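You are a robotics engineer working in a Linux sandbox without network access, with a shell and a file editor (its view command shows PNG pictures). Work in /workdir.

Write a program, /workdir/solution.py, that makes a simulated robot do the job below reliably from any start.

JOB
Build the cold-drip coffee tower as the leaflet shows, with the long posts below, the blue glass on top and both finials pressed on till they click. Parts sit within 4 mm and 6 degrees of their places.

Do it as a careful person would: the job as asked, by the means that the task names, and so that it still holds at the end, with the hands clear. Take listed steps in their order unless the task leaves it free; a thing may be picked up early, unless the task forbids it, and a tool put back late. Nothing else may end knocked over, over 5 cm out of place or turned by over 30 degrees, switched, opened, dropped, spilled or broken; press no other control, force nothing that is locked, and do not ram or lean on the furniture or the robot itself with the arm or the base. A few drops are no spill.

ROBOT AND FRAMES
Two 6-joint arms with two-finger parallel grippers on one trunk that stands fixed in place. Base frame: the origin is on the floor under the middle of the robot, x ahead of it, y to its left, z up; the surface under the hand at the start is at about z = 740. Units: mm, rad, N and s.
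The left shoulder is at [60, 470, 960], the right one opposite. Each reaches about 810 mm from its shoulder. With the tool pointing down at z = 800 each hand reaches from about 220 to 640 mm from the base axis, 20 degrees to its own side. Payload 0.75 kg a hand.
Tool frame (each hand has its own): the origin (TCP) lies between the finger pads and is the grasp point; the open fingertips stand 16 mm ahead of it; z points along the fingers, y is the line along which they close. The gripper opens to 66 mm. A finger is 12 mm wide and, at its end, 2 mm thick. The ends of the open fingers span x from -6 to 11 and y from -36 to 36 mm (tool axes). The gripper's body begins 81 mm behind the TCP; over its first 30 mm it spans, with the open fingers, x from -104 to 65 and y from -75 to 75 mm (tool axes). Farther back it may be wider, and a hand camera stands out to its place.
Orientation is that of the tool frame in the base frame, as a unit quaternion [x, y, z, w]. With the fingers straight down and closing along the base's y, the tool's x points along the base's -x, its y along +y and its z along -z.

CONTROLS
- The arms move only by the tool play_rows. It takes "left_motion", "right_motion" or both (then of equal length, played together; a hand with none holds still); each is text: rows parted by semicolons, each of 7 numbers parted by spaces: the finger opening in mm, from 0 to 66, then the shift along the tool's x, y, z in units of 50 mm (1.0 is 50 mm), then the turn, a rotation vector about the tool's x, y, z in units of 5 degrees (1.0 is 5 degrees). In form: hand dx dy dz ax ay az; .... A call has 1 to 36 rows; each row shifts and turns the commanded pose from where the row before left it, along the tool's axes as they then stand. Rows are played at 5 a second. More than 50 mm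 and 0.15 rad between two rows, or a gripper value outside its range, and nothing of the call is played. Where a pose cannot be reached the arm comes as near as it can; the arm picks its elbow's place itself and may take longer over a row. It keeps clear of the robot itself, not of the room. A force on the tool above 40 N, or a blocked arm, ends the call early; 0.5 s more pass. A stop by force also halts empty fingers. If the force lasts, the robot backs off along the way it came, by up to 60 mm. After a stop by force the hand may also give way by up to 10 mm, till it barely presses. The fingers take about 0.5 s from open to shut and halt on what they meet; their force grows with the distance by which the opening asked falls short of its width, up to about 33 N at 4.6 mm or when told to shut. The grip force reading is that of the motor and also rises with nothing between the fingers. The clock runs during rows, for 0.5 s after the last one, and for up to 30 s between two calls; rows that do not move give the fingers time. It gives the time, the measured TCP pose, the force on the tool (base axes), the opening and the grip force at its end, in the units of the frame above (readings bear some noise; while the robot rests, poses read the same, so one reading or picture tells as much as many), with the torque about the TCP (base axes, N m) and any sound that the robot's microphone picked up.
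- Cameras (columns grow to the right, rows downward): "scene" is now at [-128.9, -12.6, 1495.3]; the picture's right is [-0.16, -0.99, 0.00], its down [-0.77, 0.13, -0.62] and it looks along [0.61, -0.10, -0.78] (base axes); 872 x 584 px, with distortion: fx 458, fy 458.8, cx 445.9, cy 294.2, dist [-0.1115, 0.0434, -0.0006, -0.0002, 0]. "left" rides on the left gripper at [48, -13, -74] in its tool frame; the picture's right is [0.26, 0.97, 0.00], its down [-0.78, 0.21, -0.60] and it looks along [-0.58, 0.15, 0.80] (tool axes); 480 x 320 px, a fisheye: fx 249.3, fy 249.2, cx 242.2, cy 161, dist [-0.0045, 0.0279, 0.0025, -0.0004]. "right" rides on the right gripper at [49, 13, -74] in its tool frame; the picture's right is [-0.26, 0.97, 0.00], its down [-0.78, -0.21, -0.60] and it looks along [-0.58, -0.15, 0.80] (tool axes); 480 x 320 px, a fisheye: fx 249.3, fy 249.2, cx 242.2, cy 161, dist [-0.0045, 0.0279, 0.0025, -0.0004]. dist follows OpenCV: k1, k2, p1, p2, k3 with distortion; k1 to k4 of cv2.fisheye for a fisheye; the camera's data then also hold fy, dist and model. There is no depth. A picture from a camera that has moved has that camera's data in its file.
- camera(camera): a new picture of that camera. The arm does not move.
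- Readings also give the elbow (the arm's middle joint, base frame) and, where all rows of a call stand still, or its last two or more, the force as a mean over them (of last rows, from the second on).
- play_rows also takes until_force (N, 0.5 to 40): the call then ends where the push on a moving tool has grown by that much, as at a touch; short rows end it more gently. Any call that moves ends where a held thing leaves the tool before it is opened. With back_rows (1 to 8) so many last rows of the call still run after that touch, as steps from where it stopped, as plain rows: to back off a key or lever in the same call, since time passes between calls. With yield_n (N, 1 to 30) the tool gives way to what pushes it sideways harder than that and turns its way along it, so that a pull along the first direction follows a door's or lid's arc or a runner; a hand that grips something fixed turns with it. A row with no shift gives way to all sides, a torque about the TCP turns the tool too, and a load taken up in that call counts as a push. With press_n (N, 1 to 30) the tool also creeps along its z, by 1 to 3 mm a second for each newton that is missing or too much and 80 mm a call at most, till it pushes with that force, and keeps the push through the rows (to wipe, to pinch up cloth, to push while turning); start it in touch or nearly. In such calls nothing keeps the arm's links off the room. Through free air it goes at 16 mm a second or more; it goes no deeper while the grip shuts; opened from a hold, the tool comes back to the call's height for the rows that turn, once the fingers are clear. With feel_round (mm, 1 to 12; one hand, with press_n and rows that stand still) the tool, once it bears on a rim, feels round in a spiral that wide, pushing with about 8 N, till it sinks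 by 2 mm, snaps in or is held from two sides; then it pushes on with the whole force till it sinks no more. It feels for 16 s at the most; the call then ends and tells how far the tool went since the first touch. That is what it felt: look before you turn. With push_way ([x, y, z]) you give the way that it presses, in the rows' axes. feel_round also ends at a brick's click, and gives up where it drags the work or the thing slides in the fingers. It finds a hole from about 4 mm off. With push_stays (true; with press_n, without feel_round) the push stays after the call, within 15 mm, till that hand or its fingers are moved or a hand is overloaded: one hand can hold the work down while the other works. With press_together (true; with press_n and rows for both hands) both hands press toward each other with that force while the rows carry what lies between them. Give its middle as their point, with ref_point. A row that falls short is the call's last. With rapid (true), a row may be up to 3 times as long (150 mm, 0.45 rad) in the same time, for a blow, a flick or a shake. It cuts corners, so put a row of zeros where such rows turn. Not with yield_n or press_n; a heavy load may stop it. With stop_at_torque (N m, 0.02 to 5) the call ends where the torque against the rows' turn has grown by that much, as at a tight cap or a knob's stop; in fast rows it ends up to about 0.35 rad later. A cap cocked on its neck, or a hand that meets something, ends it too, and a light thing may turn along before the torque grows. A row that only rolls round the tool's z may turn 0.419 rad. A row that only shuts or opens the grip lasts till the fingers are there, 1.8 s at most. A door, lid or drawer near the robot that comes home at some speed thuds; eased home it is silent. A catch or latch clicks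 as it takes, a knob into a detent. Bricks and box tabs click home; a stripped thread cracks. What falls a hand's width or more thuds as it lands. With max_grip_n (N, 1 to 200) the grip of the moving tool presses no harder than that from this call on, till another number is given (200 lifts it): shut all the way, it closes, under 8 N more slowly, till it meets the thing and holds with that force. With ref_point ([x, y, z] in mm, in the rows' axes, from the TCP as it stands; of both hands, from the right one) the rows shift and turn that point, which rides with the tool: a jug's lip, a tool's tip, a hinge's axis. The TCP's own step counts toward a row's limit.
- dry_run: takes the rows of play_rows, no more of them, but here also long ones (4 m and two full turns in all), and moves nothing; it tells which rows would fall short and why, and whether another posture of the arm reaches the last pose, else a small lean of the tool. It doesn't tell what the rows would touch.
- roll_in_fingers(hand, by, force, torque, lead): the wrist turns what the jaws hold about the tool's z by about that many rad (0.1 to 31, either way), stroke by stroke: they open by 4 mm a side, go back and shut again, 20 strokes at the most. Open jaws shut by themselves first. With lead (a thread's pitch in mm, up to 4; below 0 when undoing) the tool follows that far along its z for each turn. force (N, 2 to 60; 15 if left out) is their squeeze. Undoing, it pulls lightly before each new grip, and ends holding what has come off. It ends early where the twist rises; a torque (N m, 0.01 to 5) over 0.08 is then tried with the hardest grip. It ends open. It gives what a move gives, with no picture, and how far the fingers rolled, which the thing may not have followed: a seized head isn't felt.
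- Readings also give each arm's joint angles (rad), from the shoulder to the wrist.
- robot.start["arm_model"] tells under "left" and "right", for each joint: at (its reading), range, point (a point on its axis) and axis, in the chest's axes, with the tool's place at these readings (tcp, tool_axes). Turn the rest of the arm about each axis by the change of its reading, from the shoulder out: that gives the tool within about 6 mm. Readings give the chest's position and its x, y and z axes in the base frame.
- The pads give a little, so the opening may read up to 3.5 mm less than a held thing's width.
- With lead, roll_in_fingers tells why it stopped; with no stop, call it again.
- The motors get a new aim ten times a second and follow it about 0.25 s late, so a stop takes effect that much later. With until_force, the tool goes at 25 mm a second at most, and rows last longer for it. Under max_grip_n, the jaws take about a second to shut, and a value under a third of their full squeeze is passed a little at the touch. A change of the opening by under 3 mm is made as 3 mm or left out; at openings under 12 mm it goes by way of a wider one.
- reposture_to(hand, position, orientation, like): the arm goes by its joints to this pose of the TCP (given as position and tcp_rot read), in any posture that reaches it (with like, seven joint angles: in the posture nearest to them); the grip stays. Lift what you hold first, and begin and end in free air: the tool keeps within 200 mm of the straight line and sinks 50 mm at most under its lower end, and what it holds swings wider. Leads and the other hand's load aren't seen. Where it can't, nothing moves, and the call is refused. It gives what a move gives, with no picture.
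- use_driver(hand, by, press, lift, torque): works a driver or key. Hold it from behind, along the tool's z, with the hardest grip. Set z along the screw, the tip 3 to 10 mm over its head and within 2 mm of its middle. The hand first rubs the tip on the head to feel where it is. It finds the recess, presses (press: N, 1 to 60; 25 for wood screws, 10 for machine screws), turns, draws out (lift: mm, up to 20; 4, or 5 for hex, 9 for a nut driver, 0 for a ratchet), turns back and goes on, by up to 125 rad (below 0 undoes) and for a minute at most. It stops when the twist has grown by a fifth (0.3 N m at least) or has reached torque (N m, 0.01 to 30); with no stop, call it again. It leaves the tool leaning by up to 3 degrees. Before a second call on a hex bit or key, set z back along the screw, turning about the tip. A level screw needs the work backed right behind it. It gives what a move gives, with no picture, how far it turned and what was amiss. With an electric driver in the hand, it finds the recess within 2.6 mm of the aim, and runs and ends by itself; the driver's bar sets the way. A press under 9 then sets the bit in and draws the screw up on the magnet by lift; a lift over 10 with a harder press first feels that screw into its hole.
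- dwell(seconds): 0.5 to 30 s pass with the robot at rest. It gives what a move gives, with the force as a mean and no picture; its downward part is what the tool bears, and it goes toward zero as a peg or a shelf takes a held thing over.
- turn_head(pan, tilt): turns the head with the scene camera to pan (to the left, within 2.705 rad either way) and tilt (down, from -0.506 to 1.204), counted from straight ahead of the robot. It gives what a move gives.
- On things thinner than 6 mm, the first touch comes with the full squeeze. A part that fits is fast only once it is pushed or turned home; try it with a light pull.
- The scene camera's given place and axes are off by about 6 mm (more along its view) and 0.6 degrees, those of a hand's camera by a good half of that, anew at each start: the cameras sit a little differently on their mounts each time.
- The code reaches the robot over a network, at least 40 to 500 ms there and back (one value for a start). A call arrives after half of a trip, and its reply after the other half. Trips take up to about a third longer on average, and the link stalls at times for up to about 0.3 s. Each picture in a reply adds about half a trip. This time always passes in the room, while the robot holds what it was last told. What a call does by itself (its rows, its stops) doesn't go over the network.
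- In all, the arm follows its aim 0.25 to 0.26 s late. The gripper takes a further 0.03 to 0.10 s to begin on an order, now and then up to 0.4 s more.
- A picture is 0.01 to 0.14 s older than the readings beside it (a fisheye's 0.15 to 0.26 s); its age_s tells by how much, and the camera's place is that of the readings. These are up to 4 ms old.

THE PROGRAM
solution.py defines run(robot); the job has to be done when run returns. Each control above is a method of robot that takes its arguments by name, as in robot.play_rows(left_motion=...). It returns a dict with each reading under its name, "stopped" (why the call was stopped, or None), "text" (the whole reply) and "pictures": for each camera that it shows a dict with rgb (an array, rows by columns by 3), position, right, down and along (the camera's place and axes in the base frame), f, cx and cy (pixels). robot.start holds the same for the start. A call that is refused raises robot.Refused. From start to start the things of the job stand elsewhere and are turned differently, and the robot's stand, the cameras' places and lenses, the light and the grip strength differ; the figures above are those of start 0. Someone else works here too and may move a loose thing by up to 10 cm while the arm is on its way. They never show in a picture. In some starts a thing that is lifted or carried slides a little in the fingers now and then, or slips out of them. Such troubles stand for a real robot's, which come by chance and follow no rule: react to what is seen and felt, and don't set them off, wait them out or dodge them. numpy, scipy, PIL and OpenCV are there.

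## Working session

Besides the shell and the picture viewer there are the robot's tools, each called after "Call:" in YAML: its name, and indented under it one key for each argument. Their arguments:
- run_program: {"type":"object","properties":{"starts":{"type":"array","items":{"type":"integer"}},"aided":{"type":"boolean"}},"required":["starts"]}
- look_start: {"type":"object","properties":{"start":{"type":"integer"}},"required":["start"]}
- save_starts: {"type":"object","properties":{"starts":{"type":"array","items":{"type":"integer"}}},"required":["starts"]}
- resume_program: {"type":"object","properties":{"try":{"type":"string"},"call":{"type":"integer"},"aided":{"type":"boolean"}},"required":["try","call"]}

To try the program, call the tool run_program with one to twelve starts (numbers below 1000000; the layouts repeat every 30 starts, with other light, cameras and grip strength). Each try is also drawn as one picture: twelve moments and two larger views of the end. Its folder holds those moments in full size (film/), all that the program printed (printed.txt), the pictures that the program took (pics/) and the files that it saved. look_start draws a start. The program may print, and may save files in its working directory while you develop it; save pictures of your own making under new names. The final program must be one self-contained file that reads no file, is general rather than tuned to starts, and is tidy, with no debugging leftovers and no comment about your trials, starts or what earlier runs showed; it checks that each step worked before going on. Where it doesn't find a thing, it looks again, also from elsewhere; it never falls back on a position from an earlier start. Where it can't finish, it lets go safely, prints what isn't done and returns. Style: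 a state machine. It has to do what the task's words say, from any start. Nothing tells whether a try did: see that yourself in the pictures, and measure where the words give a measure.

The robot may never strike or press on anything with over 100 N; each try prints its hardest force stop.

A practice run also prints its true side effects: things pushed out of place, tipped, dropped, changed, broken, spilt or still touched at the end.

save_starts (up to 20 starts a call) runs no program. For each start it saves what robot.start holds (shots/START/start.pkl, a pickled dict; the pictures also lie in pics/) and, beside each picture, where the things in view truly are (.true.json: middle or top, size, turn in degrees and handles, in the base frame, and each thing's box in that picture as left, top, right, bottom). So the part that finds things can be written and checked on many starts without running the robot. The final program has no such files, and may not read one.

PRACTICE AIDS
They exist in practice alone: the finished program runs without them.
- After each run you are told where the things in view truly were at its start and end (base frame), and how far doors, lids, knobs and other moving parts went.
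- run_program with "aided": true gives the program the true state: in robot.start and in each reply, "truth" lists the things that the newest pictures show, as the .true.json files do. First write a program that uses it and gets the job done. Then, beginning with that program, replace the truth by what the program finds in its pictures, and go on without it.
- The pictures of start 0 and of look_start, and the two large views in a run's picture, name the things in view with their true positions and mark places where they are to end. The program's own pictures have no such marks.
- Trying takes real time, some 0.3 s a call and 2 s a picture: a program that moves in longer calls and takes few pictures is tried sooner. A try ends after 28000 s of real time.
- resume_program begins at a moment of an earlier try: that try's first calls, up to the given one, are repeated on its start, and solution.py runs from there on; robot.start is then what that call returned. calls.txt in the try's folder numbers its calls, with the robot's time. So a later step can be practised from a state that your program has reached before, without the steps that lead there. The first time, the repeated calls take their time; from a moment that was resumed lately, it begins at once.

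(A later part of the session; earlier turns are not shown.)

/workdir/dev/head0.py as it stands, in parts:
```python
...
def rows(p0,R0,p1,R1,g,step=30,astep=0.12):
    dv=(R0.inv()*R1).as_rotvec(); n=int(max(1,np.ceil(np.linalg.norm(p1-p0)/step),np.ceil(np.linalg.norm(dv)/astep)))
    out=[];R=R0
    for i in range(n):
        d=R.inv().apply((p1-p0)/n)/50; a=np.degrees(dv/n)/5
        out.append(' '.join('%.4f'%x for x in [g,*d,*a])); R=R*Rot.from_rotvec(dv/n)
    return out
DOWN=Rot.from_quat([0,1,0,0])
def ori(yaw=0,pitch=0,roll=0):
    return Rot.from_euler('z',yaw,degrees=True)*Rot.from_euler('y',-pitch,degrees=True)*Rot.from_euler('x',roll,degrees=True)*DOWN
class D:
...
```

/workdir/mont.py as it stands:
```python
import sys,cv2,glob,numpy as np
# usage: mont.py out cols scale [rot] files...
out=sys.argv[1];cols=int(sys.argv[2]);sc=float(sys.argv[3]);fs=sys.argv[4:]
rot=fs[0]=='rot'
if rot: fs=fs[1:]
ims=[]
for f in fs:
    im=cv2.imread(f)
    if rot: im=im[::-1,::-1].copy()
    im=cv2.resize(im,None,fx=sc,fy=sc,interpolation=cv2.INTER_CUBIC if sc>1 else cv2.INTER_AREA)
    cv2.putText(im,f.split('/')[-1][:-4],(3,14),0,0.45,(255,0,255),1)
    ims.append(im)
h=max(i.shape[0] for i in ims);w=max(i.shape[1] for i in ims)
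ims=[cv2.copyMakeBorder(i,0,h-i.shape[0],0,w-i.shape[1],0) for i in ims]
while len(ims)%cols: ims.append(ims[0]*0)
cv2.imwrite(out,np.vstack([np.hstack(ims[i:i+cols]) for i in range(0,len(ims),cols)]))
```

```bash
cd /workdir; ls runs/006_start0; cut -c1-230 runs/006_start0/printed.txt | head -36; python3 -c "
import pickle
L=pickle.load(open('runs/006_start0/log.pkl','rb'))
for e in L['log']:
    if e['kind']=='go' and e['n'] in (42,43,44,45,46,48): print(e['n'],e['r']['text'][:200].replace('\n','|'), [ (k,v) for k,v in e['r'].items() if not k.startswith(('left_','right_','chest','head','text','truth','pictures'))])
print([e for e in L['log'] if e['kind']=='pic'][0]['truth'][:2])
"
```

```text
calls.txt
film
film.png
log.pkl
pics
printed.txt
solution.py
1 left cmd [ 330.  200. 1000.] err [ 0.  -4.7 -3.2] rot [0.46 0.46 0.11] F [4.9, -4.5, 0.7] w 66.0 0.0 None 1.8 
2 right cmd [ 400. -278. 1000.] err [ 0.4  0.5 -5.1] rot [-0.34  0.57  0.11] F [6.5, 2.8, 1.0] w 66.0 0.0 None 3.0 
3 left cmd [300.  134.  810.5] err [-0.3  2.3  3.1] rot [-0.21 -0.18  0.14] F [-3.3, 3.7, 1.7] w 66.0 0.1 None 5.6 
5 left cmd [421.  118.  810.5] err [-1.3 -3.   3.3] rot [-0.42  0.29  0.29] F [-7.1, 4.8, 0.7] w 66.0 0.0 None 8.3 
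7 left cmd [383.2 118.  801.7] err [ 0.2  0.6 -6.7] rot [0.54 1.   0.21] F [4.1, -5.6, -3.8] w 66.0 0.0 None 11.1 
9 left cmd [430. 200. 950.] err [ -3.2   0.4 -10.6] rot [0.43 1.11 0.19] F [1.1, -0.9, -3.8] w 66.0 0.0 None 13.3 
10 left cmd [503.2 217.  915.7] err [-3.5 -0.1 -2. ] rot [-0.27  0.66  0.19] F [-4.9, 2.7, -0.2] w 66.0 0.1 None 15.2 
12 left cmd [457.6 217.  850.8] err [ 1.  -0.4  4.8] rot [-0.87 -0.03  0.19] F [0.9, -0.4, 2.7] w 66.0 0.0 None 18.0 
14 left cmd [456.5 117.  837.5] err [-1.2  2.1  2.5] rot [-0.86  0.1   0.23] F [-2.1, 5.2, 1.6] w 66.0 0.1 None 20.6 
16 left cmd [506.  117.  888.4] err [-2.6  1.6  1.9] rot [-0.34  0.19 -0.06] F [-5.9, 6.2, -0.3] w 66.0 0.1 None 23.2 
18 left cmd [480. 100. 950.] err [ 0.  -1.1 -0.2] rot [-0.34  0.11  0.23] F [-7.9, 7.8, -1.9] w 66.0 0.0 None 24.8 
19 left cmd [544.  -93.  854.1] err [-58.9 180.7  84.6] rot [ -2.94 -12.86  28.3 ] F [-4.6, 4.2, -0.6] w 66.0 0.1 None 26.0 
21 left cmd [497.2 -66.  837.5] err [-62.6 155.   66.6] rot [ -2.86 -12.82  28.1 ] F [5.2, -6.9, -1.6] w 66.0 0.1 None 28.9 
23 left cmd [ 531.3 -134.1  813.2] err [-30.4 180.8  92.9] rot [ -3.89 -13.16  27.92] F [-5.5, 6.0, 1.4] w 66.0 0.0 None 31.5 
25 left cmd [430.   0. 950.] err [-105.6  117.7   45.7] rot [ -3.36 -13.45  27.6 ] F [3.0, -6.6, 0.9] w 66.0 0.0 None 34.5 
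26 left cmd [ 300.  400. 1000.] err [-281.5    5.6  -25.1] rot [ -5.1  -13.34  27.85] F [-0.5, 0.9, 2.0] w 66.0 0.0 None 38.3 
27 right cmd [ 367. -294.  930.] err [ 1.5  0.1 -3.7] rot [-0.47  0.47 -0.5 ] F [5.5, 2.9, -0.8] w 66.0 0.1 None 40.0 
28 right cmd [ 406.2 -303.9  854.3] err [-0.5 -0.8  2. ] rot [ 0.21 -0.41 -0.18] F [-5.2, -2.8, 0.8] w 66.0 0.0 None 41.9 
30 right cmd [ 378.3 -318.4  838.3] err [ 0.6  0.7 -2. ] rot [-0.24  0.52 -0.17] F [4.4, 1.3, -2.9] w 66.0 0.1 None 44.5 
32 right cmd [ 355.8 -330.2  816.6] err [12.5  6.2 10. ] rot [-7.5  13.34 -0.13] F [4.4, 3.4, -3.2] w 66.0 0.1 None 46.3 
34 right cmd [ 347. -294.  930.] err [  21.3  -29.8 -103. ] rot [ 13.54 -26.5   -0.05] F [2.8, 3.6, -3.1] w 66.0 0.0 None 47.5 
35 right cmd [356. -93. 930.] err [  9.6 -37.1 -52.2] rot [ 13.63 -27.02  -0.21] F [-2.8, -4.5, 1.1] w 66.0 0.0 None 50.0 
36 right cmd [398.2 -98.8 844.3] err [ 44.1 -21.  -20.3] rot [ 13.36 -27.13  -0.03] F [-5.8, -5.5, 1.2] w 66.0 0.1 None 52.1 
38 right cmd [ 377.6 -122.6  828.3] err [ 58.6  -9.3 -31.5] rot [  9.65 -23.9   -0.92] F [1.4, 2.1, -0.4] w 65.9 0.1 None 54.5 
40 right cmd [ 361.  -141.8  806.6] err [ 71.4   2.4 -24.4] rot [  3.5  -18.4   -2.03] F [1.5, 1.9, 3.7] w 66.0 0.0 None 56.5 
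42 right cmd [336. -93. 930.] err [ 32.   -9.2 -44. ] rot [  3.17 -18.55  -1.56] F [-2.7, -3.0, -0.4] w 66.0 0.1 None 59.4 
43 right cmd [ 238. -141.  930.] err [ 35.6  -0.9 -78.4] rot [  2.22 -18.09  -1.75] F [1.9, 4.6, -1.6] w 66.0 0.0 None 60.9 
44 right cmd [ 280.9 -144.9  849.3] err [ 57.   -0.4 -56.4] rot [  3.35 -18.27  -1.76] F [-2.7, -4.8, 1.0] w 66.0 0.1 None 63.0 
46 right cmd [ 264.1 -171.5  833.3] err [ 62.7   3.7 -66.3] rot [  2.75 -18.14  -1.51] F [2.6, 4.1, -4.4] w 66.0 0.1 None 65.8 
48 right cmd [ 250.5 -193.   811.6] err [ 79.2  11.8 -51.1] rot [  3.71 -17.99  -4.66] F [-6.1, -9.9, 24.5] w 64.9 0.1 None 68.0 
50 right cmd [ 218. -141.  930.] err [ 40.6   2.8 -83.1] rot [  0.8  -17.43  -1.81] F [-1.1, -1.8, -1.9] w 66.0 0.0 None 70.7 
51 right cmd [ 272. -371.  930.] err [ 28.1   7.7 -70.4] rot [  1.12 -17.02  -2.43] F [3.1, 2.9, -1.6] w 66.0 0.0 None 73.0 
52 right cmd [ 310.2 -381.7  826.3] err [ 54.2   7.9 -51.1] rot [  1.44 -17.47  -2.46] F [-4.0, -2.0, 1.0] w 66.0 0.0 None 75.2 
54 right cmd [ 281.1 -393.6  810.3] err [ 73.4  14.8 -47. ] rot [-3.7  -5.18 -1.91] F [-10.0, -2.4, 16.3] w 65.7 0.0 None 77.3 
56 right cmd [ 284.  -392.4  784.2] err [ 70.3  13.7 -20.9] rot [-10.8   13.22  -2.21] F [-12.6, -3.6, 19.1] w 65.7 0.1 None 78.5 
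58 right cmd [ 252. -371.  930.] err [ 101.7   -8.2 -166.8] rot [  2.24 -19.15  -2.03] F [-5.0, -3.9, 9.3] w 65.6 0.0 None 79.8 
42 clock: 59.4|left_position: [18.9, 407.1, 973.3]|left_tcp_rot: [-0.239, 0.963, -0.042, 0.119]|left_wrist_force: [1.2, 0.6, 0.8]|left_wrist_torque: [-0.03, 0.05, -0.01]|left_gripper_width: 66.0|left_gri [('stopped', None), ('clock', 59.4), ("right joints allow a turn about the tool's z of", [2.618, -3.316])]
43 clock: 60.9|left_position: [18.9, 407.2, 973.3]|left_tcp_rot: [-0.239, 0.963, -0.042, 0.119]|left_wrist_force: [0.5, 0.5, 0.1]|left_wrist_torque: [-0.05, 0.02, -0.04]|left_gripper_width: 66.0|left_gri [('stopped', None), ('clock', 60.9), ("right joints allow a turn about the tool's z of", [2.618, -3.491])]
44 clock: 63.0|left_position: [18.9, 407.2, 973.2]|left_tcp_rot: [-0.239, 0.963, -0.042, 0.119]|left_wrist_force: [0.0, 0.0, -0.4]|left_mean force: [0.93, -0.08, 0.4]|left_wrist_torque: [-0.05, -0.03, -0 [('stopped', None), ('clock', 63.0), ("right joints allow a turn about the tool's z of", [2.793, -3.142])]
46 clock: 65.8|left_position: [18.9, 407.3, 973.2]|left_tcp_rot: [-0.239, 0.963, -0.042, 0.119]|left_wrist_force: [0.1, 0.3, 0.7]|left_mean force: [0.99, -0.2, 0.2]|left_wrist_torque: [-0.02, -0.04, -0.0 [('stopped', None), ('clock', 65.8), ("right joints allow a turn about the tool's z of", [1.396, -1.571])]
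48 clock: 68.0|left_position: [18.9, 407.3, 973.2]|left_tcp_rot: [-0.239, 0.963, -0.042, 0.119]|left_wrist_force: [0.1, -0.6, 1.1]|left_wrist_torque: [-0.01, 0.01, 0.01]|left_gripper_width: 66.0|left_gri [('stopped', None), ('clock', 68.0), ('right hand out of reach, approached as far as the arm can', 'row 5 (row 5: joint 4 at its end (1 is at the shoulder); short by 3.0 mm and 0.035 rad)'), ("right joints allow a turn about the tool's z of", [0.175, -0.873])]
[{'name': 'iron tower base', 'centre': [537.0, -104.0, 759.0], 'size': [190.0, 110.0, 38.0], 'yaw': 97.0, 'tilt': 0, 'foot_top_z': [740.0, 778.0]}, {'name': 'long post', 'centre': [537.0, 229.0, 817.0], 'size': [21.0, 20.0, 135.0], 'yaw': -92.0, 'tilt': 0, 'foot_top_z': [750.0, 885.0]}]
```

```bash
cd /workdir; python3 -c "
import pickle
L=pickle.load(open('runs/006_start0/log.pkl','rb'))
for e in L['log']:
    if e['kind']=='go':
        x=[ (k,v) for k,v in e['r'].items() if not k.startswith(('left_','right_','chest','head','text','truth','pictures','clock','stopped')) and 'allow' not in k]
        if x: print(e['n'],x, e['r'][e['h']+'_joint angles'])
"; python3 mont.py pics/a.png 3 1.3 rot $(ls runs/006_start0/pics/0*_left.png | sed -n 2,8p) $(ls runs/006_start0/pics/0*_right.png | sed -n 2,3p)
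```

```text
19 [('left hand out of reach, approached as far as the arm can', 'row 1 (row 1: the arm is stretched; short by 12.0 mm and 0.035 rad)')] [0.728, 1.037, 0.0, 0.274, 0.014, 1.866, 0.703]
32 [('right hand out of reach, approached as far as the arm can', "row 3 (row 3: the arm can't take that pose from this posture; short by 3.0 mm and 0.052 rad)")] [0.431, 0.08, 0.0, 2.503, 0.414, 0.045, -0.461]
34 [('right hand out of reach, approached as far as the arm can', "row 1 (row 1: the arm can't take that pose from this posture; short by 17.0 mm and 0.105 rad)")] [0.431, 0.079, 0.0, 2.503, 0.449, 0.045, -0.492]
38 [('right hand out of reach, approached as far as the arm can', "row 5 (row 5: the arm can't take that pose from this posture; short by 6.0 mm and 0.087 rad)")] [0.789, 0.52, 0.0, 1.979, -1.822, 0.15, 1.693]
40 [('right hand out of reach, approached as far as the arm can', 'row 4 (row 4: joint 4 at its end (1 is at the shoulder); short by 3.0 mm and 0.052 rad)')] [0.749, 0.644, 0.0, 2.169, -3.058, 0.731, 2.883]
48 [('right hand out of reach, approached as far as the arm can', 'row 5 (row 5: joint 4 at its end (1 is at the shoulder); short by 3.0 mm and 0.035 rad)')] [0.859, 0.653, 0.0, 2.508, -3.051, 1.054, 2.887]
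54 [('right hand out of reach, approached as far as the arm can', "row 4 (row 4: the arm can't take that pose from this posture; short by 7.0 mm and 0.087 rad)")] [0.358, 0.274, 0.0, 2.506, -1.176, 0.096, 1.15]
56 [('right hand out of reach, approached as far as the arm can', "row 1 (row 1: the arm can't take that pose from this posture; short by 8.0 mm and 0.105 rad)")] [0.356, 0.274, 0.0, 2.512, -1.265, 0.089, 1.229]
58 [('right hand out of reach, approached as far as the arm can', "row 1 (row 1: the arm can't take that pose from this posture; short by 22.0 mm and 0.087 rad)")] [0.354, 0.274, 0.0, 2.512, -1.211, 0.089, 1.196]
62 [('stops so far', '1, the hardest at 45 N')] [-0.234, 0.7, 0.0, 1.695, 0.599, 0.208, -0.567]
64 [('right hand out of reach, approached as far as the arm can', "row 2 (row 2: the arm can't take that pose from this posture; short by 5.0 mm and 0.087 rad)"), ('stops so far', '1, the hardest at 45 N')] [-0.234, 0.7, 0.0, 1.752, 1.415, 0.12, -1.396]
66 [('right hand out of reach, approached as far as the arm can', "row 1 (row 1: the arm can't take that pose from this posture; short by 15.0 mm and 0.105 rad)"), ('stops so far', '1, the hardest at 45 N')] [-0.232, 0.7, 0.0, 1.747, 1.208, 0.12, -1.19]
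67 [('stops so far', '1, the hardest at 45 N')] [0.192, 0.831, 0.0, 1.164, -0.3, 0.531, 0.234]
68 [('right hand out of reach, approached as far as the arm can', 'row 3 (row 3: joint 2 at its end (1 is at the shoulder); short by 24.0 mm and 0.07 rad)'), ('stops so far', '1, the hardest at 45 N')] [0.166, 1.197, 0.0, 0.457, -0.173, 0.976, 0.059]
70 [('right hand out of reach, approached as far as the arm can', "row 5 (row 5: the arm can't take that pose from this posture; short by 6.0 mm and 0.087 rad)"), ('stops so far', '1, the hardest at 45 N')] [0.152, 1.016, 0.0, 1.164, -1.194, 0.115, 1.098]
72 [('right hand out of reach, approached as far as the arm can', "row 1 (row 1: the arm can't take that pose from this posture; short by 7.0 mm and 0.105 rad)"), ('stops so far', '1, the hardest at 45 N')] [0.147, 1.016, 0.0, 1.168, -1.346, 0.103, 1.248]
74 [('stops so far', '1, the hardest at 45 N')] [0.23, 0.846, 0.0, 0.836, -0.18, 1.166, 0.122]
75 [('stops so far', '1, the hardest at 45 N')] [-0.024, -0.082, 0.0, 2.334, -0.15, 0.565, 0.166]
```

View /workdir/pics/a.png

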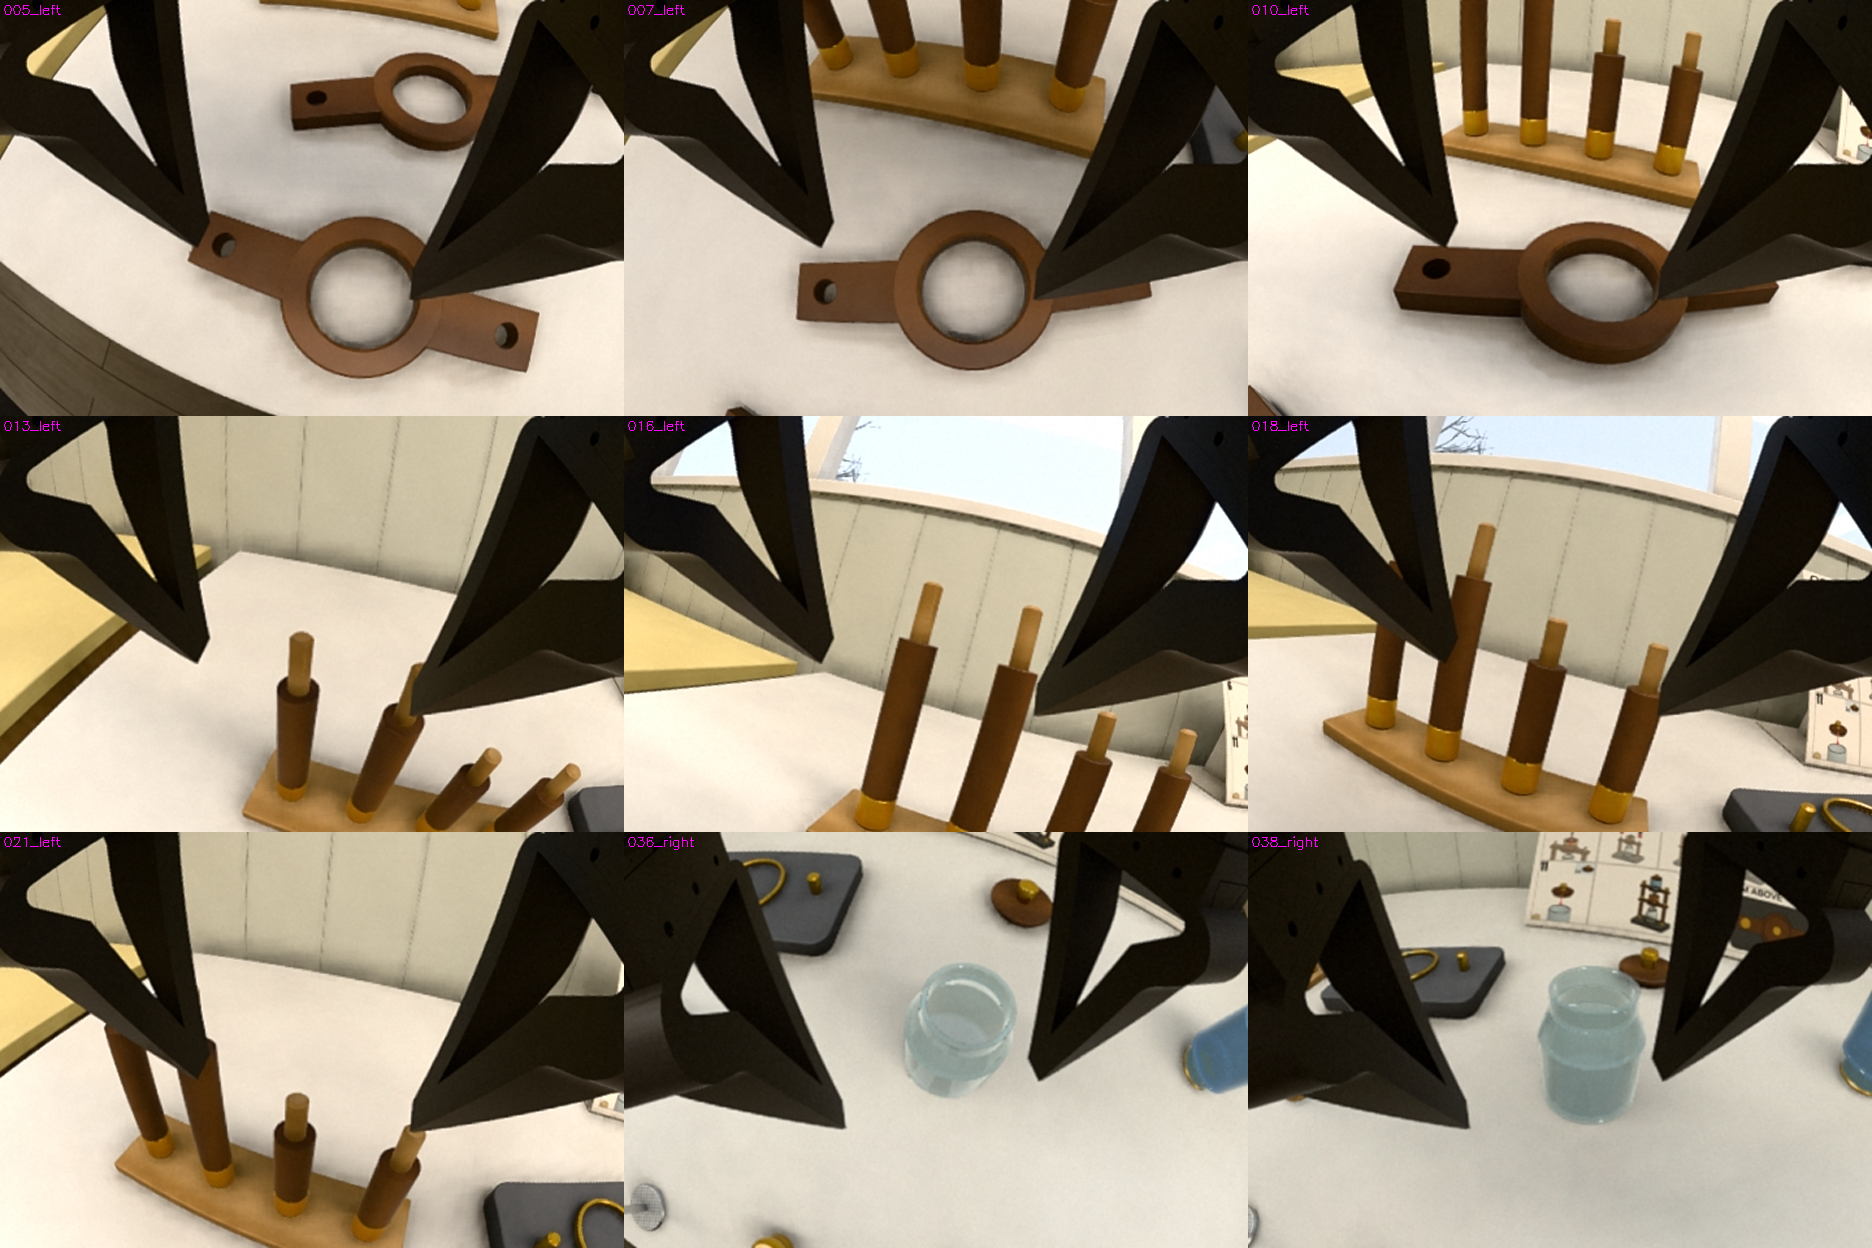

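```bash
cd /workdir; which gcc g++ cc tcc clang; python3 --version; cat > dev/kin.py <<'E'
import numpy as np
from scipy.spatial.transform import Rotation as Rot
def Rx(a): c,s=np.cos(a),np.sin(a); return np.array([[1,0,0],[0,c,-s],[0,s,c]])
def Ry(a): c,s=np.cos(a),np.sin(a); return np.array([[c,0,s],[0,1,0],[-s,0,c]])
def Rz(a): c,s=np.cos(a),np.sin(a); return np.array([[c,-s,0],[s,c,0],[0,0,1]])
UP=np.array([59.55,0,300.]);FORE=300.;TOOL=199.7
SIDE={'left':-1,'right':1}
LIM=np.array([[-3.054,3.054],[-1.815,1.2217],[0.035,3.106],[-3.054,3.054],[-1.8326,2.199],[-3.054,3.054]])
def fk(h,q):
    s=SIDE[h]; p=np.array([60,-470*s,960.])
    R=Rz(s*q[0])@Ry(q[1]); p=p+R@UP
    R=R@Ry(q[2]); p=p+R[:,2]*FORE
    R=R@Rz(s*q[3])@Ry(q[4])@Rz(s*q[5])
    return p+R[:,2]*TOOL,R
def ik(h,p,R):
    s=SIDE[h]; w=p-R[:,2]*TOOL-np.array([60,-470*s,960.])
    az=np.arctan2(w[1],w[0]); r=np.hypot(w[0],w[1]); d=np.hypot(r,w[2]); L=np.linalg.norm(UP)
    c=(d*d+L*L-FORE**2)/(2*d*L); c2=(d*d-L*L-FORE**2)/(2*L*FORE)
    if abs(c)>1 or abs(c2)>1: return None
    off=np.arctan2(UP[0],UP[2])
    q1=np.arctan2(r,w[2])-np.arccos(c)-off; q2=np.arccos(c2)+off
    M=(Rz(az)@Ry(q1+q2)).T@R
    q4=np.arccos(np.clip(M[2,2],-1,1)); q3=np.arctan2(M[1,2],M[0,2]); q5=np.arctan2(M[2,1],-M[2,0])
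    return np.array([s*az,q1,q2,s*q3,q4,s*q5])
def joints(r,h): return np.delete(np.array(r[h+'_joint angles']),2)
E
cd dev; python3 -c "
import pickle,numpy as np
from kin import *
np.set_printoptions(precision=3,suppress=True,linewidth=200)
L=pickle.load(open('../runs/006_start0/log.pkl','rb'))
for e in L['log'][:50]:
    if e['kind']=='go':
        h=e['h'];r=e['r'];q=joints(r,h);p,R=fk(h,q)
        Rm=Rot.from_quat(r[h+'_tcp_rot']).as_matrix()
        qc=ik(h,e['cmd'][0],Rot.from_quat(e['cmd'][1]).as_matrix())
        print(e['n'],h,(p-r[h+'_position']).round(1),np.degrees(Rot.from_matrix(R@Rm.T).as_rotvec()).round(2),q,None if qc is None else (q-qc)*1000)
"
```

```text
Python 3.13.15
1 left [ 0.  -0.6  0.3] [-0.11  0.04 -0.09] [0.794 0.112 1.642 0.002 1.398 0.794] [  8.602  20.653 -17.138   2.      6.893   8.602]
2 right [0.2 0.2 0.2] [-0.    0.05  0.11] [0.515 0.133 1.621 0.    1.4   0.511] [ 0.936 13.651 -1.532  0.     0.289 -3.064]
3 left [-0.1 -0.2  0. ] [-0.07 -0.   -0.04] [0.853 0.531 1.691 0.222 1.098 0.735] [ -2.805 -14.741  13.384   1.153  -4.112  -2.536]
5 left [-0.1 -0.4  0.6] [-0.08 -0.05 -0.05] [0.709 0.841 1.1   0.182 1.401 0.663] [ 2.85  -3.671 -6.275 10.562  6.667  4.301]
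7 left [ 0.1  0.4 -0.4] [ 0.14  0.05 -0.12] [ 0.939  0.569  1.719 -0.426  0.709  1.244] [ -5.116  20.811 -14.099  18.59    9.124 -19.751]
9 left [-0.   0.2 -0.1] [ 0.04  0.06 -0.11] [ 0.731  0.232  1.714 -0.272  0.97   0.86 ] [ 0.991 14.452 12.348  6.987 -5.977  1.615]
10 left [-0.3  0.6 -0.1] [-0.07  0.06  0.11] [ 0.593  0.4    1.55  -0.23   0.92   0.714] [-0.69  -4.327 11.551 12.83  -0.217 -0.115]
12 left [-0.5 -0.4 -0.2] [ 0.12  0.13 -0.07] [ 0.822  0.394  2.126 -1.772  0.653  2.386] [ -2.44  -13.653  -1.429  11.746  -9.758  -7.655]
14 left [ 0.7 -0.1  0.6] [ 0.07  0.   -0.07] [ 0.963  0.572  1.778 -1.339  0.696  2.028] [ -3.825 -14.578  13.542  -2.996  -9.361  11.61 ]
16 left [-0.4  0.   0.2] [-0.09  0.1  -0.01] [ 0.75   0.637  1.229 -0.265  1.03   0.859] [ -1.547 -16.129  20.664   9.683  -7.101  -3.992]
18 left [-0.6 -0.3 -0.7] [ 0.18  0.13 -0.09] [0.723 0.833 0.634 0.005 1.676 0.726] [ 0.809  4.606 -5.685  5.     2.486  3.809]
19 left [-0.3  0.1  0.2] [ 0.06  0.09 -0.16] [0.728 1.037 0.274 0.014 1.866 0.703] None
21 left [0. 0. 0.] [ 0.04  0.05 -0.03] [ 0.96   0.482  1.524 -0.614  0.876  1.265] None
23 left [0.  0.2 0.3] [ 0.1   0.   -0.06] [ 0.859  0.579  1.419 -0.599  0.536  0.693] None
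25 left [-0.2  0.2 -0.3] [ 0.04  0.11 -0.1 ] [ 1.018  0.201  1.546 -0.211  1.274  1.55 ] None
26 left [-0.2 -0.2 -0.2] [-0.   -0.06 -0.1 ] [ 2.566 -0.869  2.543 -0.159  1.658  3.054] [2282.206 -531.017  422.395 -159.     299.029 2770.206]
27 right [-0.2 -0.2 -0.3] [-0.02  0.06 -0.13] [ 0.52   0.089  1.922 -0.003  1.143  0.051] [-0.548 16.138 -6.33  -3.     2.599 11.745]
28 right [-0.  -0.2  0.2] [-0.12  0.11  0.1 ] [ 0.45   0.429  1.698 -0.009  1.271 -0.026] [-1.447 -9.521  6.761 -0.922 -2.529  0.463]
30 right [-0.3 -0.1  0. ] [-0.03  0.05  0.03] [ 0.44   0.134  2.258  0.021  0.499 -0.056] [ 1.92  10.507 -8.338 -2.746  8.688  6.692]
32 right [ 0.1 -0.2 -0.3] [0.02 0.06 0.05] [ 0.431  0.08   2.503  0.414  0.045 -0.461] [   19.603   -77.945  -210.209 -2627.318  -470.895  2642.762]
34 right [ 0.2 -0.1 -0.2] [-0.02 -0.01 -0.05] [ 0.431  0.079  2.503  0.449  0.045 -0.492] [ -119.098    58.077   508.676   449.    -1081.346  -560.805]
35 right [ 0.3 -0.4 -0.1] [-0.03  0.14  0.03] [ 0.937  0.244  1.997 -0.517  0.478  0.494] [  31.821 -221.932  651.254 -517.    -851.914  446.639]
36 right [-0.1 -0.4 -0.5] [ 0.06  0.09 -0.08] [ 0.815  0.597  1.538 -0.272  0.792  0.157] [ -19.342 -248.141  551.725 -265.924 -779.907  179.683]
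38 right [-0.  -0.2  0.2] [0.06 0.04 0.02] [ 0.789  0.52   1.979 -1.822  0.15   1.693] [  -37.791    77.168   189.445 -1835.31   -497.57   1733.586]
40 right [0.1 0.5 0.2] [-0.13 -0.04  0.1 ] [ 0.749  0.644  2.169 -3.058  0.731  2.883] [  -66.066   256.881  -115.806 -6102.394   414.329  5962.438]
42 right [-0.2 -0.3  0. ] [-0.13 -0.    0.11] [ 0.972  0.386  1.672 -0.311  0.88   0.314] [  33.147  -38.62   258.914 -311.    -423.887  232.965]
43 right [-0.4 -0.   0.2] [-0.06  0.06  0.06] [ 1.131  0.237  2.046 -0.41   0.733  0.443] [  56.137  103.407  198.388 -410.    -427.388  375.159]
44 right [ 0.3 -0.   0.3] [ 0.01 -0.03 -0.11] [ 0.97   0.548  1.742 -0.295  0.913  0.215] [  -7.784   75.588   89.695 -287.098 -365.576  240.967]
46 right [-0.2 -0.2 -0.4] [-0.07  0.14  0.1 ] [ 0.949  0.424  2.265 -1.745  0.209  1.632] [  -16.07    264.24     28.431 -1768.339  -274.797  1693.186]
48 right [ 0.  -0.2 -0.4] [-0.07  0.01  0.09] [ 0.859  0.653  2.508 -3.051  1.054  2.887] [  -81.364   455.64   -173.39  -6098.215   530.628  5993.958]
50 right [-0.  -0.3 -0.7] [-0.13  0.01 -0.08] [ 1.173  0.255  2.039 -0.407  0.763  0.483] [  49.921  148.747  154.586 -407.    -387.926  366.944]which: no gcc in (/usr/local/sbin:/usr/local/bin:/usr/sbin:/usr/bin:/sbin:/bin)
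which: no g++ in (/usr/local/sbin:/usr/local/bin:/usr/sbin:/usr/bin:/sbin:/bin)
which: no cc in (/usr/local/sbin:/usr/local/bin:/usr/sbin:/usr/bin:/sbin:/bin)
which: no tcc in (/usr/local/sbin:/usr/local/bin:/usr/sbin:/usr/bin:/sbin:/bin)
which: no clang in (/usr/local/sbin:/usr/local/bin:/usr/sbin:/usr/bin:/sbin:/bin)
```

```bash
cd /workdir; cat dev/kin.py dev/head0.py > solution.py; cat >> solution.py <<'E'
def run(robot):
    np.set_printoptions(precision=1,suppress=True,linewidth=200)
    d=D(robot); h='right'
    import builtins
    def rep(tag):
        p,R=d.cmd[h]; q=joints(d.r,h); qc=ik(h,p,R.as_matrix())
        print(tag,'t',d.r['clock'],'cmd',p,'pos',np.array(d.r[h+'_position']),'dq',(q-qc)*1000,'F',d.r[h+'_wrist_force'])
    def go(p,R,**kw):
        p=np.array(p,float)
        rs=rows(*d.cmd[h],p,R,66); d.r=robot.play_rows(right_motion=';'.join(rs),**kw); d.cmd[h]=(p,R)
    d.go('left',[300,450,1000],DOWN)
    R=ori(35,30); P=np.array([520,-130,900.])
    go(P,R); rep('arr')
    for i in range(4):
        d.r=robot.dwell(seconds=1.0); rep('dwell')
    for ax in (2,0,1):
        for st in [-2]*8+[2]*12+[-2]*4:
            P=P.copy();P[ax]+=st; go(P,R); rep('ax%d'%ax)
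    for k in range(3):
        go(P+[0,0,-40],R);go(P,R);rep('up')
        qc=ik(h,P,R.as_matrix()); rs=[];c=d.cmd[h]
        for a in (0.03,-0.025,0.02,-0.015,0.01,-0.005,0):
            p,M=fk(h,qc+a*np.array([.5,1,-1,1,1,1])); M=Rot.from_matrix(M)
            rs+=rows(*c,p,M,66,50,0.15)+['66 0 0 0 0 0 0']*k;c=(p,M)
        d.r=robot.play_rows(right_motion=';'.join(rs));rep('dither%d'%k)
E
```

```text
(no output)
```

Call:
run_program:
  starts: [0]

```text
start 0: the program ran to its end; ended at 96 s after 87 calls; force stops 0; side effects: none; picture: runs/007_start0/film.png
truly, at the start (base frame, mm): iron tower base middle [537.0, -104.0, 759.0], turned 97.0 degrees; long post middle [537.0, 229.0, 817.0], turned -92.0 degrees; short post middle [533.0, 129.0, 797.0], turned -92.0 degrees; wooden bridge middle [295.0, 121.0, 746.0], turned -94.0 degrees; long post middle [535.0, 179.0, 817.0], turned -92.0 degrees; short post middle [531.0, 79.0, 797.0], turned -92.0 degrees; wooden bridge middle [416.0, 105.0, 746.0], turned -71.0 degrees; small carafe middle [397.0, -294.0, 778.0], turned 38.0 degrees; amber brewing glass middle [386.0, -93.0, 769.0], turned -8.0 degrees; stemmed filter middle [268.0, -141.0, 774.0], turned -63.0 degrees; blue water glass middle [509.0, -544.0, 780.0], turned -85.0 degrees; wooden lid middle [609.0, -340.0, 755.0], turned -76.0 degrees; brass finial middle [302.0, -371.0, 752.0], turned 13.0 degrees; brass finial middle [291.0, -248.0, 752.0], turned 138.0 degrees; coffee tower leaflet middle [790.0, -384.0, 873.0], turned -94.0 degrees; peg board middle [534.0, 154.0, 752.0], turned -92.0 degrees
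truly, at the end (base frame, mm): iron tower base middle [537.0, -104.0, 759.0], turned 97.0 degrees; long post middle [537.0, 229.0, 817.0], turned -92.0 degrees; short post middle [533.0, 129.0, 797.0], turned -92.0 degrees; wooden bridge middle [295.0, 121.0, 746.0], turned -94.0 degrees; long post middle [535.0, 179.0, 817.0], turned -92.0 degrees; short post middle [531.0, 79.0, 797.0], turned -92.0 degrees; wooden bridge middle [416.0, 105.0, 746.0], turned -71.0 degrees; small carafe middle [397.0, -294.0, 778.0], turned 38.0 degrees; amber brewing glass middle [386.0, -93.0, 769.0], turned -8.0 degrees; stemmed filter middle [268.0, -141.0, 774.0], turned -63.0 degrees; blue water glass middle [509.0, -544.0, 780.0], turned -85.0 degrees; wooden lid middle [609.0, -340.0, 755.0], turned -76.0 degrees; brass finial middle [302.0, -371.0, 752.0], turned 13.0 degrees; brass finial middle [291.0, -248.0, 752.0], turned 138.0 degrees; peg board middle [534.0, 154.0, 752.0], turned -92.0 degrees; coffee tower leaflet middle [790.0, -384.0, 873.0], turned -94.0 degrees
 t 65.3 cmd [ 520. -142.  900.] pos [ 519.2 -144.8  890.7] dq [-1.3 12.9  2.1 -7.   5.   4.7] F [-1.1, -1.7, -2.3]
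ax1 t 66.3 cmd [ 520. -140.  900.] pos [ 518.9 -142.6  892.6] dq [-1.8  9.3  3.2 -7.1  6.5  4.3] F [-0.8, -1.3, -2.6]
ax1 t 67.2 cmd [ 520. -138.  900.] pos [ 520.3 -140.2  896.1] dq [-1.2  5.7  0.4 -6.1  4.9  2.9] F [-3.6, -3.2, -1.6]
ax1 t 68.1 cmd [ 520. -136.  900.] pos [ 519.5 -138.4  896.2] dq [-1.7  2.   5.6 -6.2  2.2  4.6] F [-3.8, -2.9, -1.1]
ax1 t 69.0 cmd [ 520. -134.  900.] pos [ 519.8 -136.5  898.5] dq [-1.1 -1.6  4.9 -7.4  1.5  6.3] F [-4.5, -2.8, -1.1]
ax1 t 69.9 cmd [ 520. -132.  900.] pos [ 520.1 -134.8  900.6] dq [-3.5 -5.3  4.2 -6.6  2.8  4.1] F [-5.6, -3.7, -0.4]
ax1 t 70.9 cmd [ 520. -130.  900.] pos [ 520.5 -132.8  902. ] dq [-2.9 -7.1  3.6 -6.8  3.1  3. ] F [-5.4, -3.7, 0.0]
ax1 t 71.8 cmd [ 520. -128.  900.] pos [ 521.  -131.3  902.4] dq [-4.3 -6.8  3.1 -6.   4.3  0.9] F [-4.4, -3.4, 0.5]
ax1 t 72.7 cmd [ 520. -126.  900.] pos [ 520.7 -128.9  902.1] dq [-2.7 -5.6  2.6 -6.3  4.5  2.8] F [-5.0, -4.8, -0.2]
ax1 t 73.6 cmd [ 520. -124.  900.] pos [ 520.8 -126.4  901.7] dq [-3.  -6.4  2.2 -5.6  5.6  2.8] F [-6.3, -4.3, -0.6]
ax1 t 74.6 cmd [ 520. -122.  900.] pos [ 520.3 -125.9  900.4] dq [-4.4 -6.2  6.8 -5.   2.7 -0.1] F [-5.6, -5.4, -0.3]
ax1 t 75.5 cmd [ 520. -124.  900.] pos [ 520.4 -125.8  900.5] dq [-1.  -2.4  0.2 -7.6  5.6  4.8] F [-3.4, -3.5, -0.6]
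ax1 t 76.4 cmd [ 520. -126.  900.] pos [ 520.4 -125.8  900.4] dq [  2.3   3.4  -6.4 -10.3   8.5   6.8] F [0.7, 0.0, 0.6]
ax1 t 77.3 cmd [ 520. -128.  900.] pos [ 520.9 -126.9  900.2] dq [  2.7   7.2 -12.9 -11.   11.3   9.9] F [3.2, 2.9, 1.0]
ax1 t 78.2 cmd [ 520. -130.  900.] pos [ 520.1 -127.7  898.1] dq [  6.1  10.9 -12.4 -13.8  14.1  13. ] F [3.4, 3.4, 1.6]
up t 80.5 cmd [ 520. -130.  900.] pos [ 519.7 -131.8  885.9] dq [  0.1  25.9  -5.4 -11.8   7.1   8. ] F [0.3, 0.9, -4.2]
dither0 t 82.6 cmd [ 520. -130.  900.] pos [ 520.6 -130.6  891.3] dq [  0.1  17.9  -5.4 -11.8   3.1   3. ] F [6.5, 4.5, -1.1]
up t 85.0 cmd [ 520. -130.  900.] pos [ 518.4 -132.8  884.4] dq [  0.1  24.9   5.6 -13.8  -1.9  10. ] F [0.4, 0.7, -4.2]
dither1 t 88.5 cmd [ 520. -130.  900.] pos [ 521.5 -131.2  892.9] dq [-0.9 17.9 -8.4 -8.8  7.1  4. ] F [-0.2, 0.3, -2.3]
up t 90.9 cmd [ 520. -130.  900.] pos [ 517.9 -133.8  885.7] dq [-0.9 18.9 10.6 -8.8 -3.9  3. ] F [1.6, 0.3, -3.4]
dither2 t 95.8 cmd [ 520. -130.  900.] pos [ 519.2 -131.2  894.6] dq [ 0.1  8.9 -0.4 -1.8  5.1 -3. ] F [-2.2, -1.0, -1.5]
```

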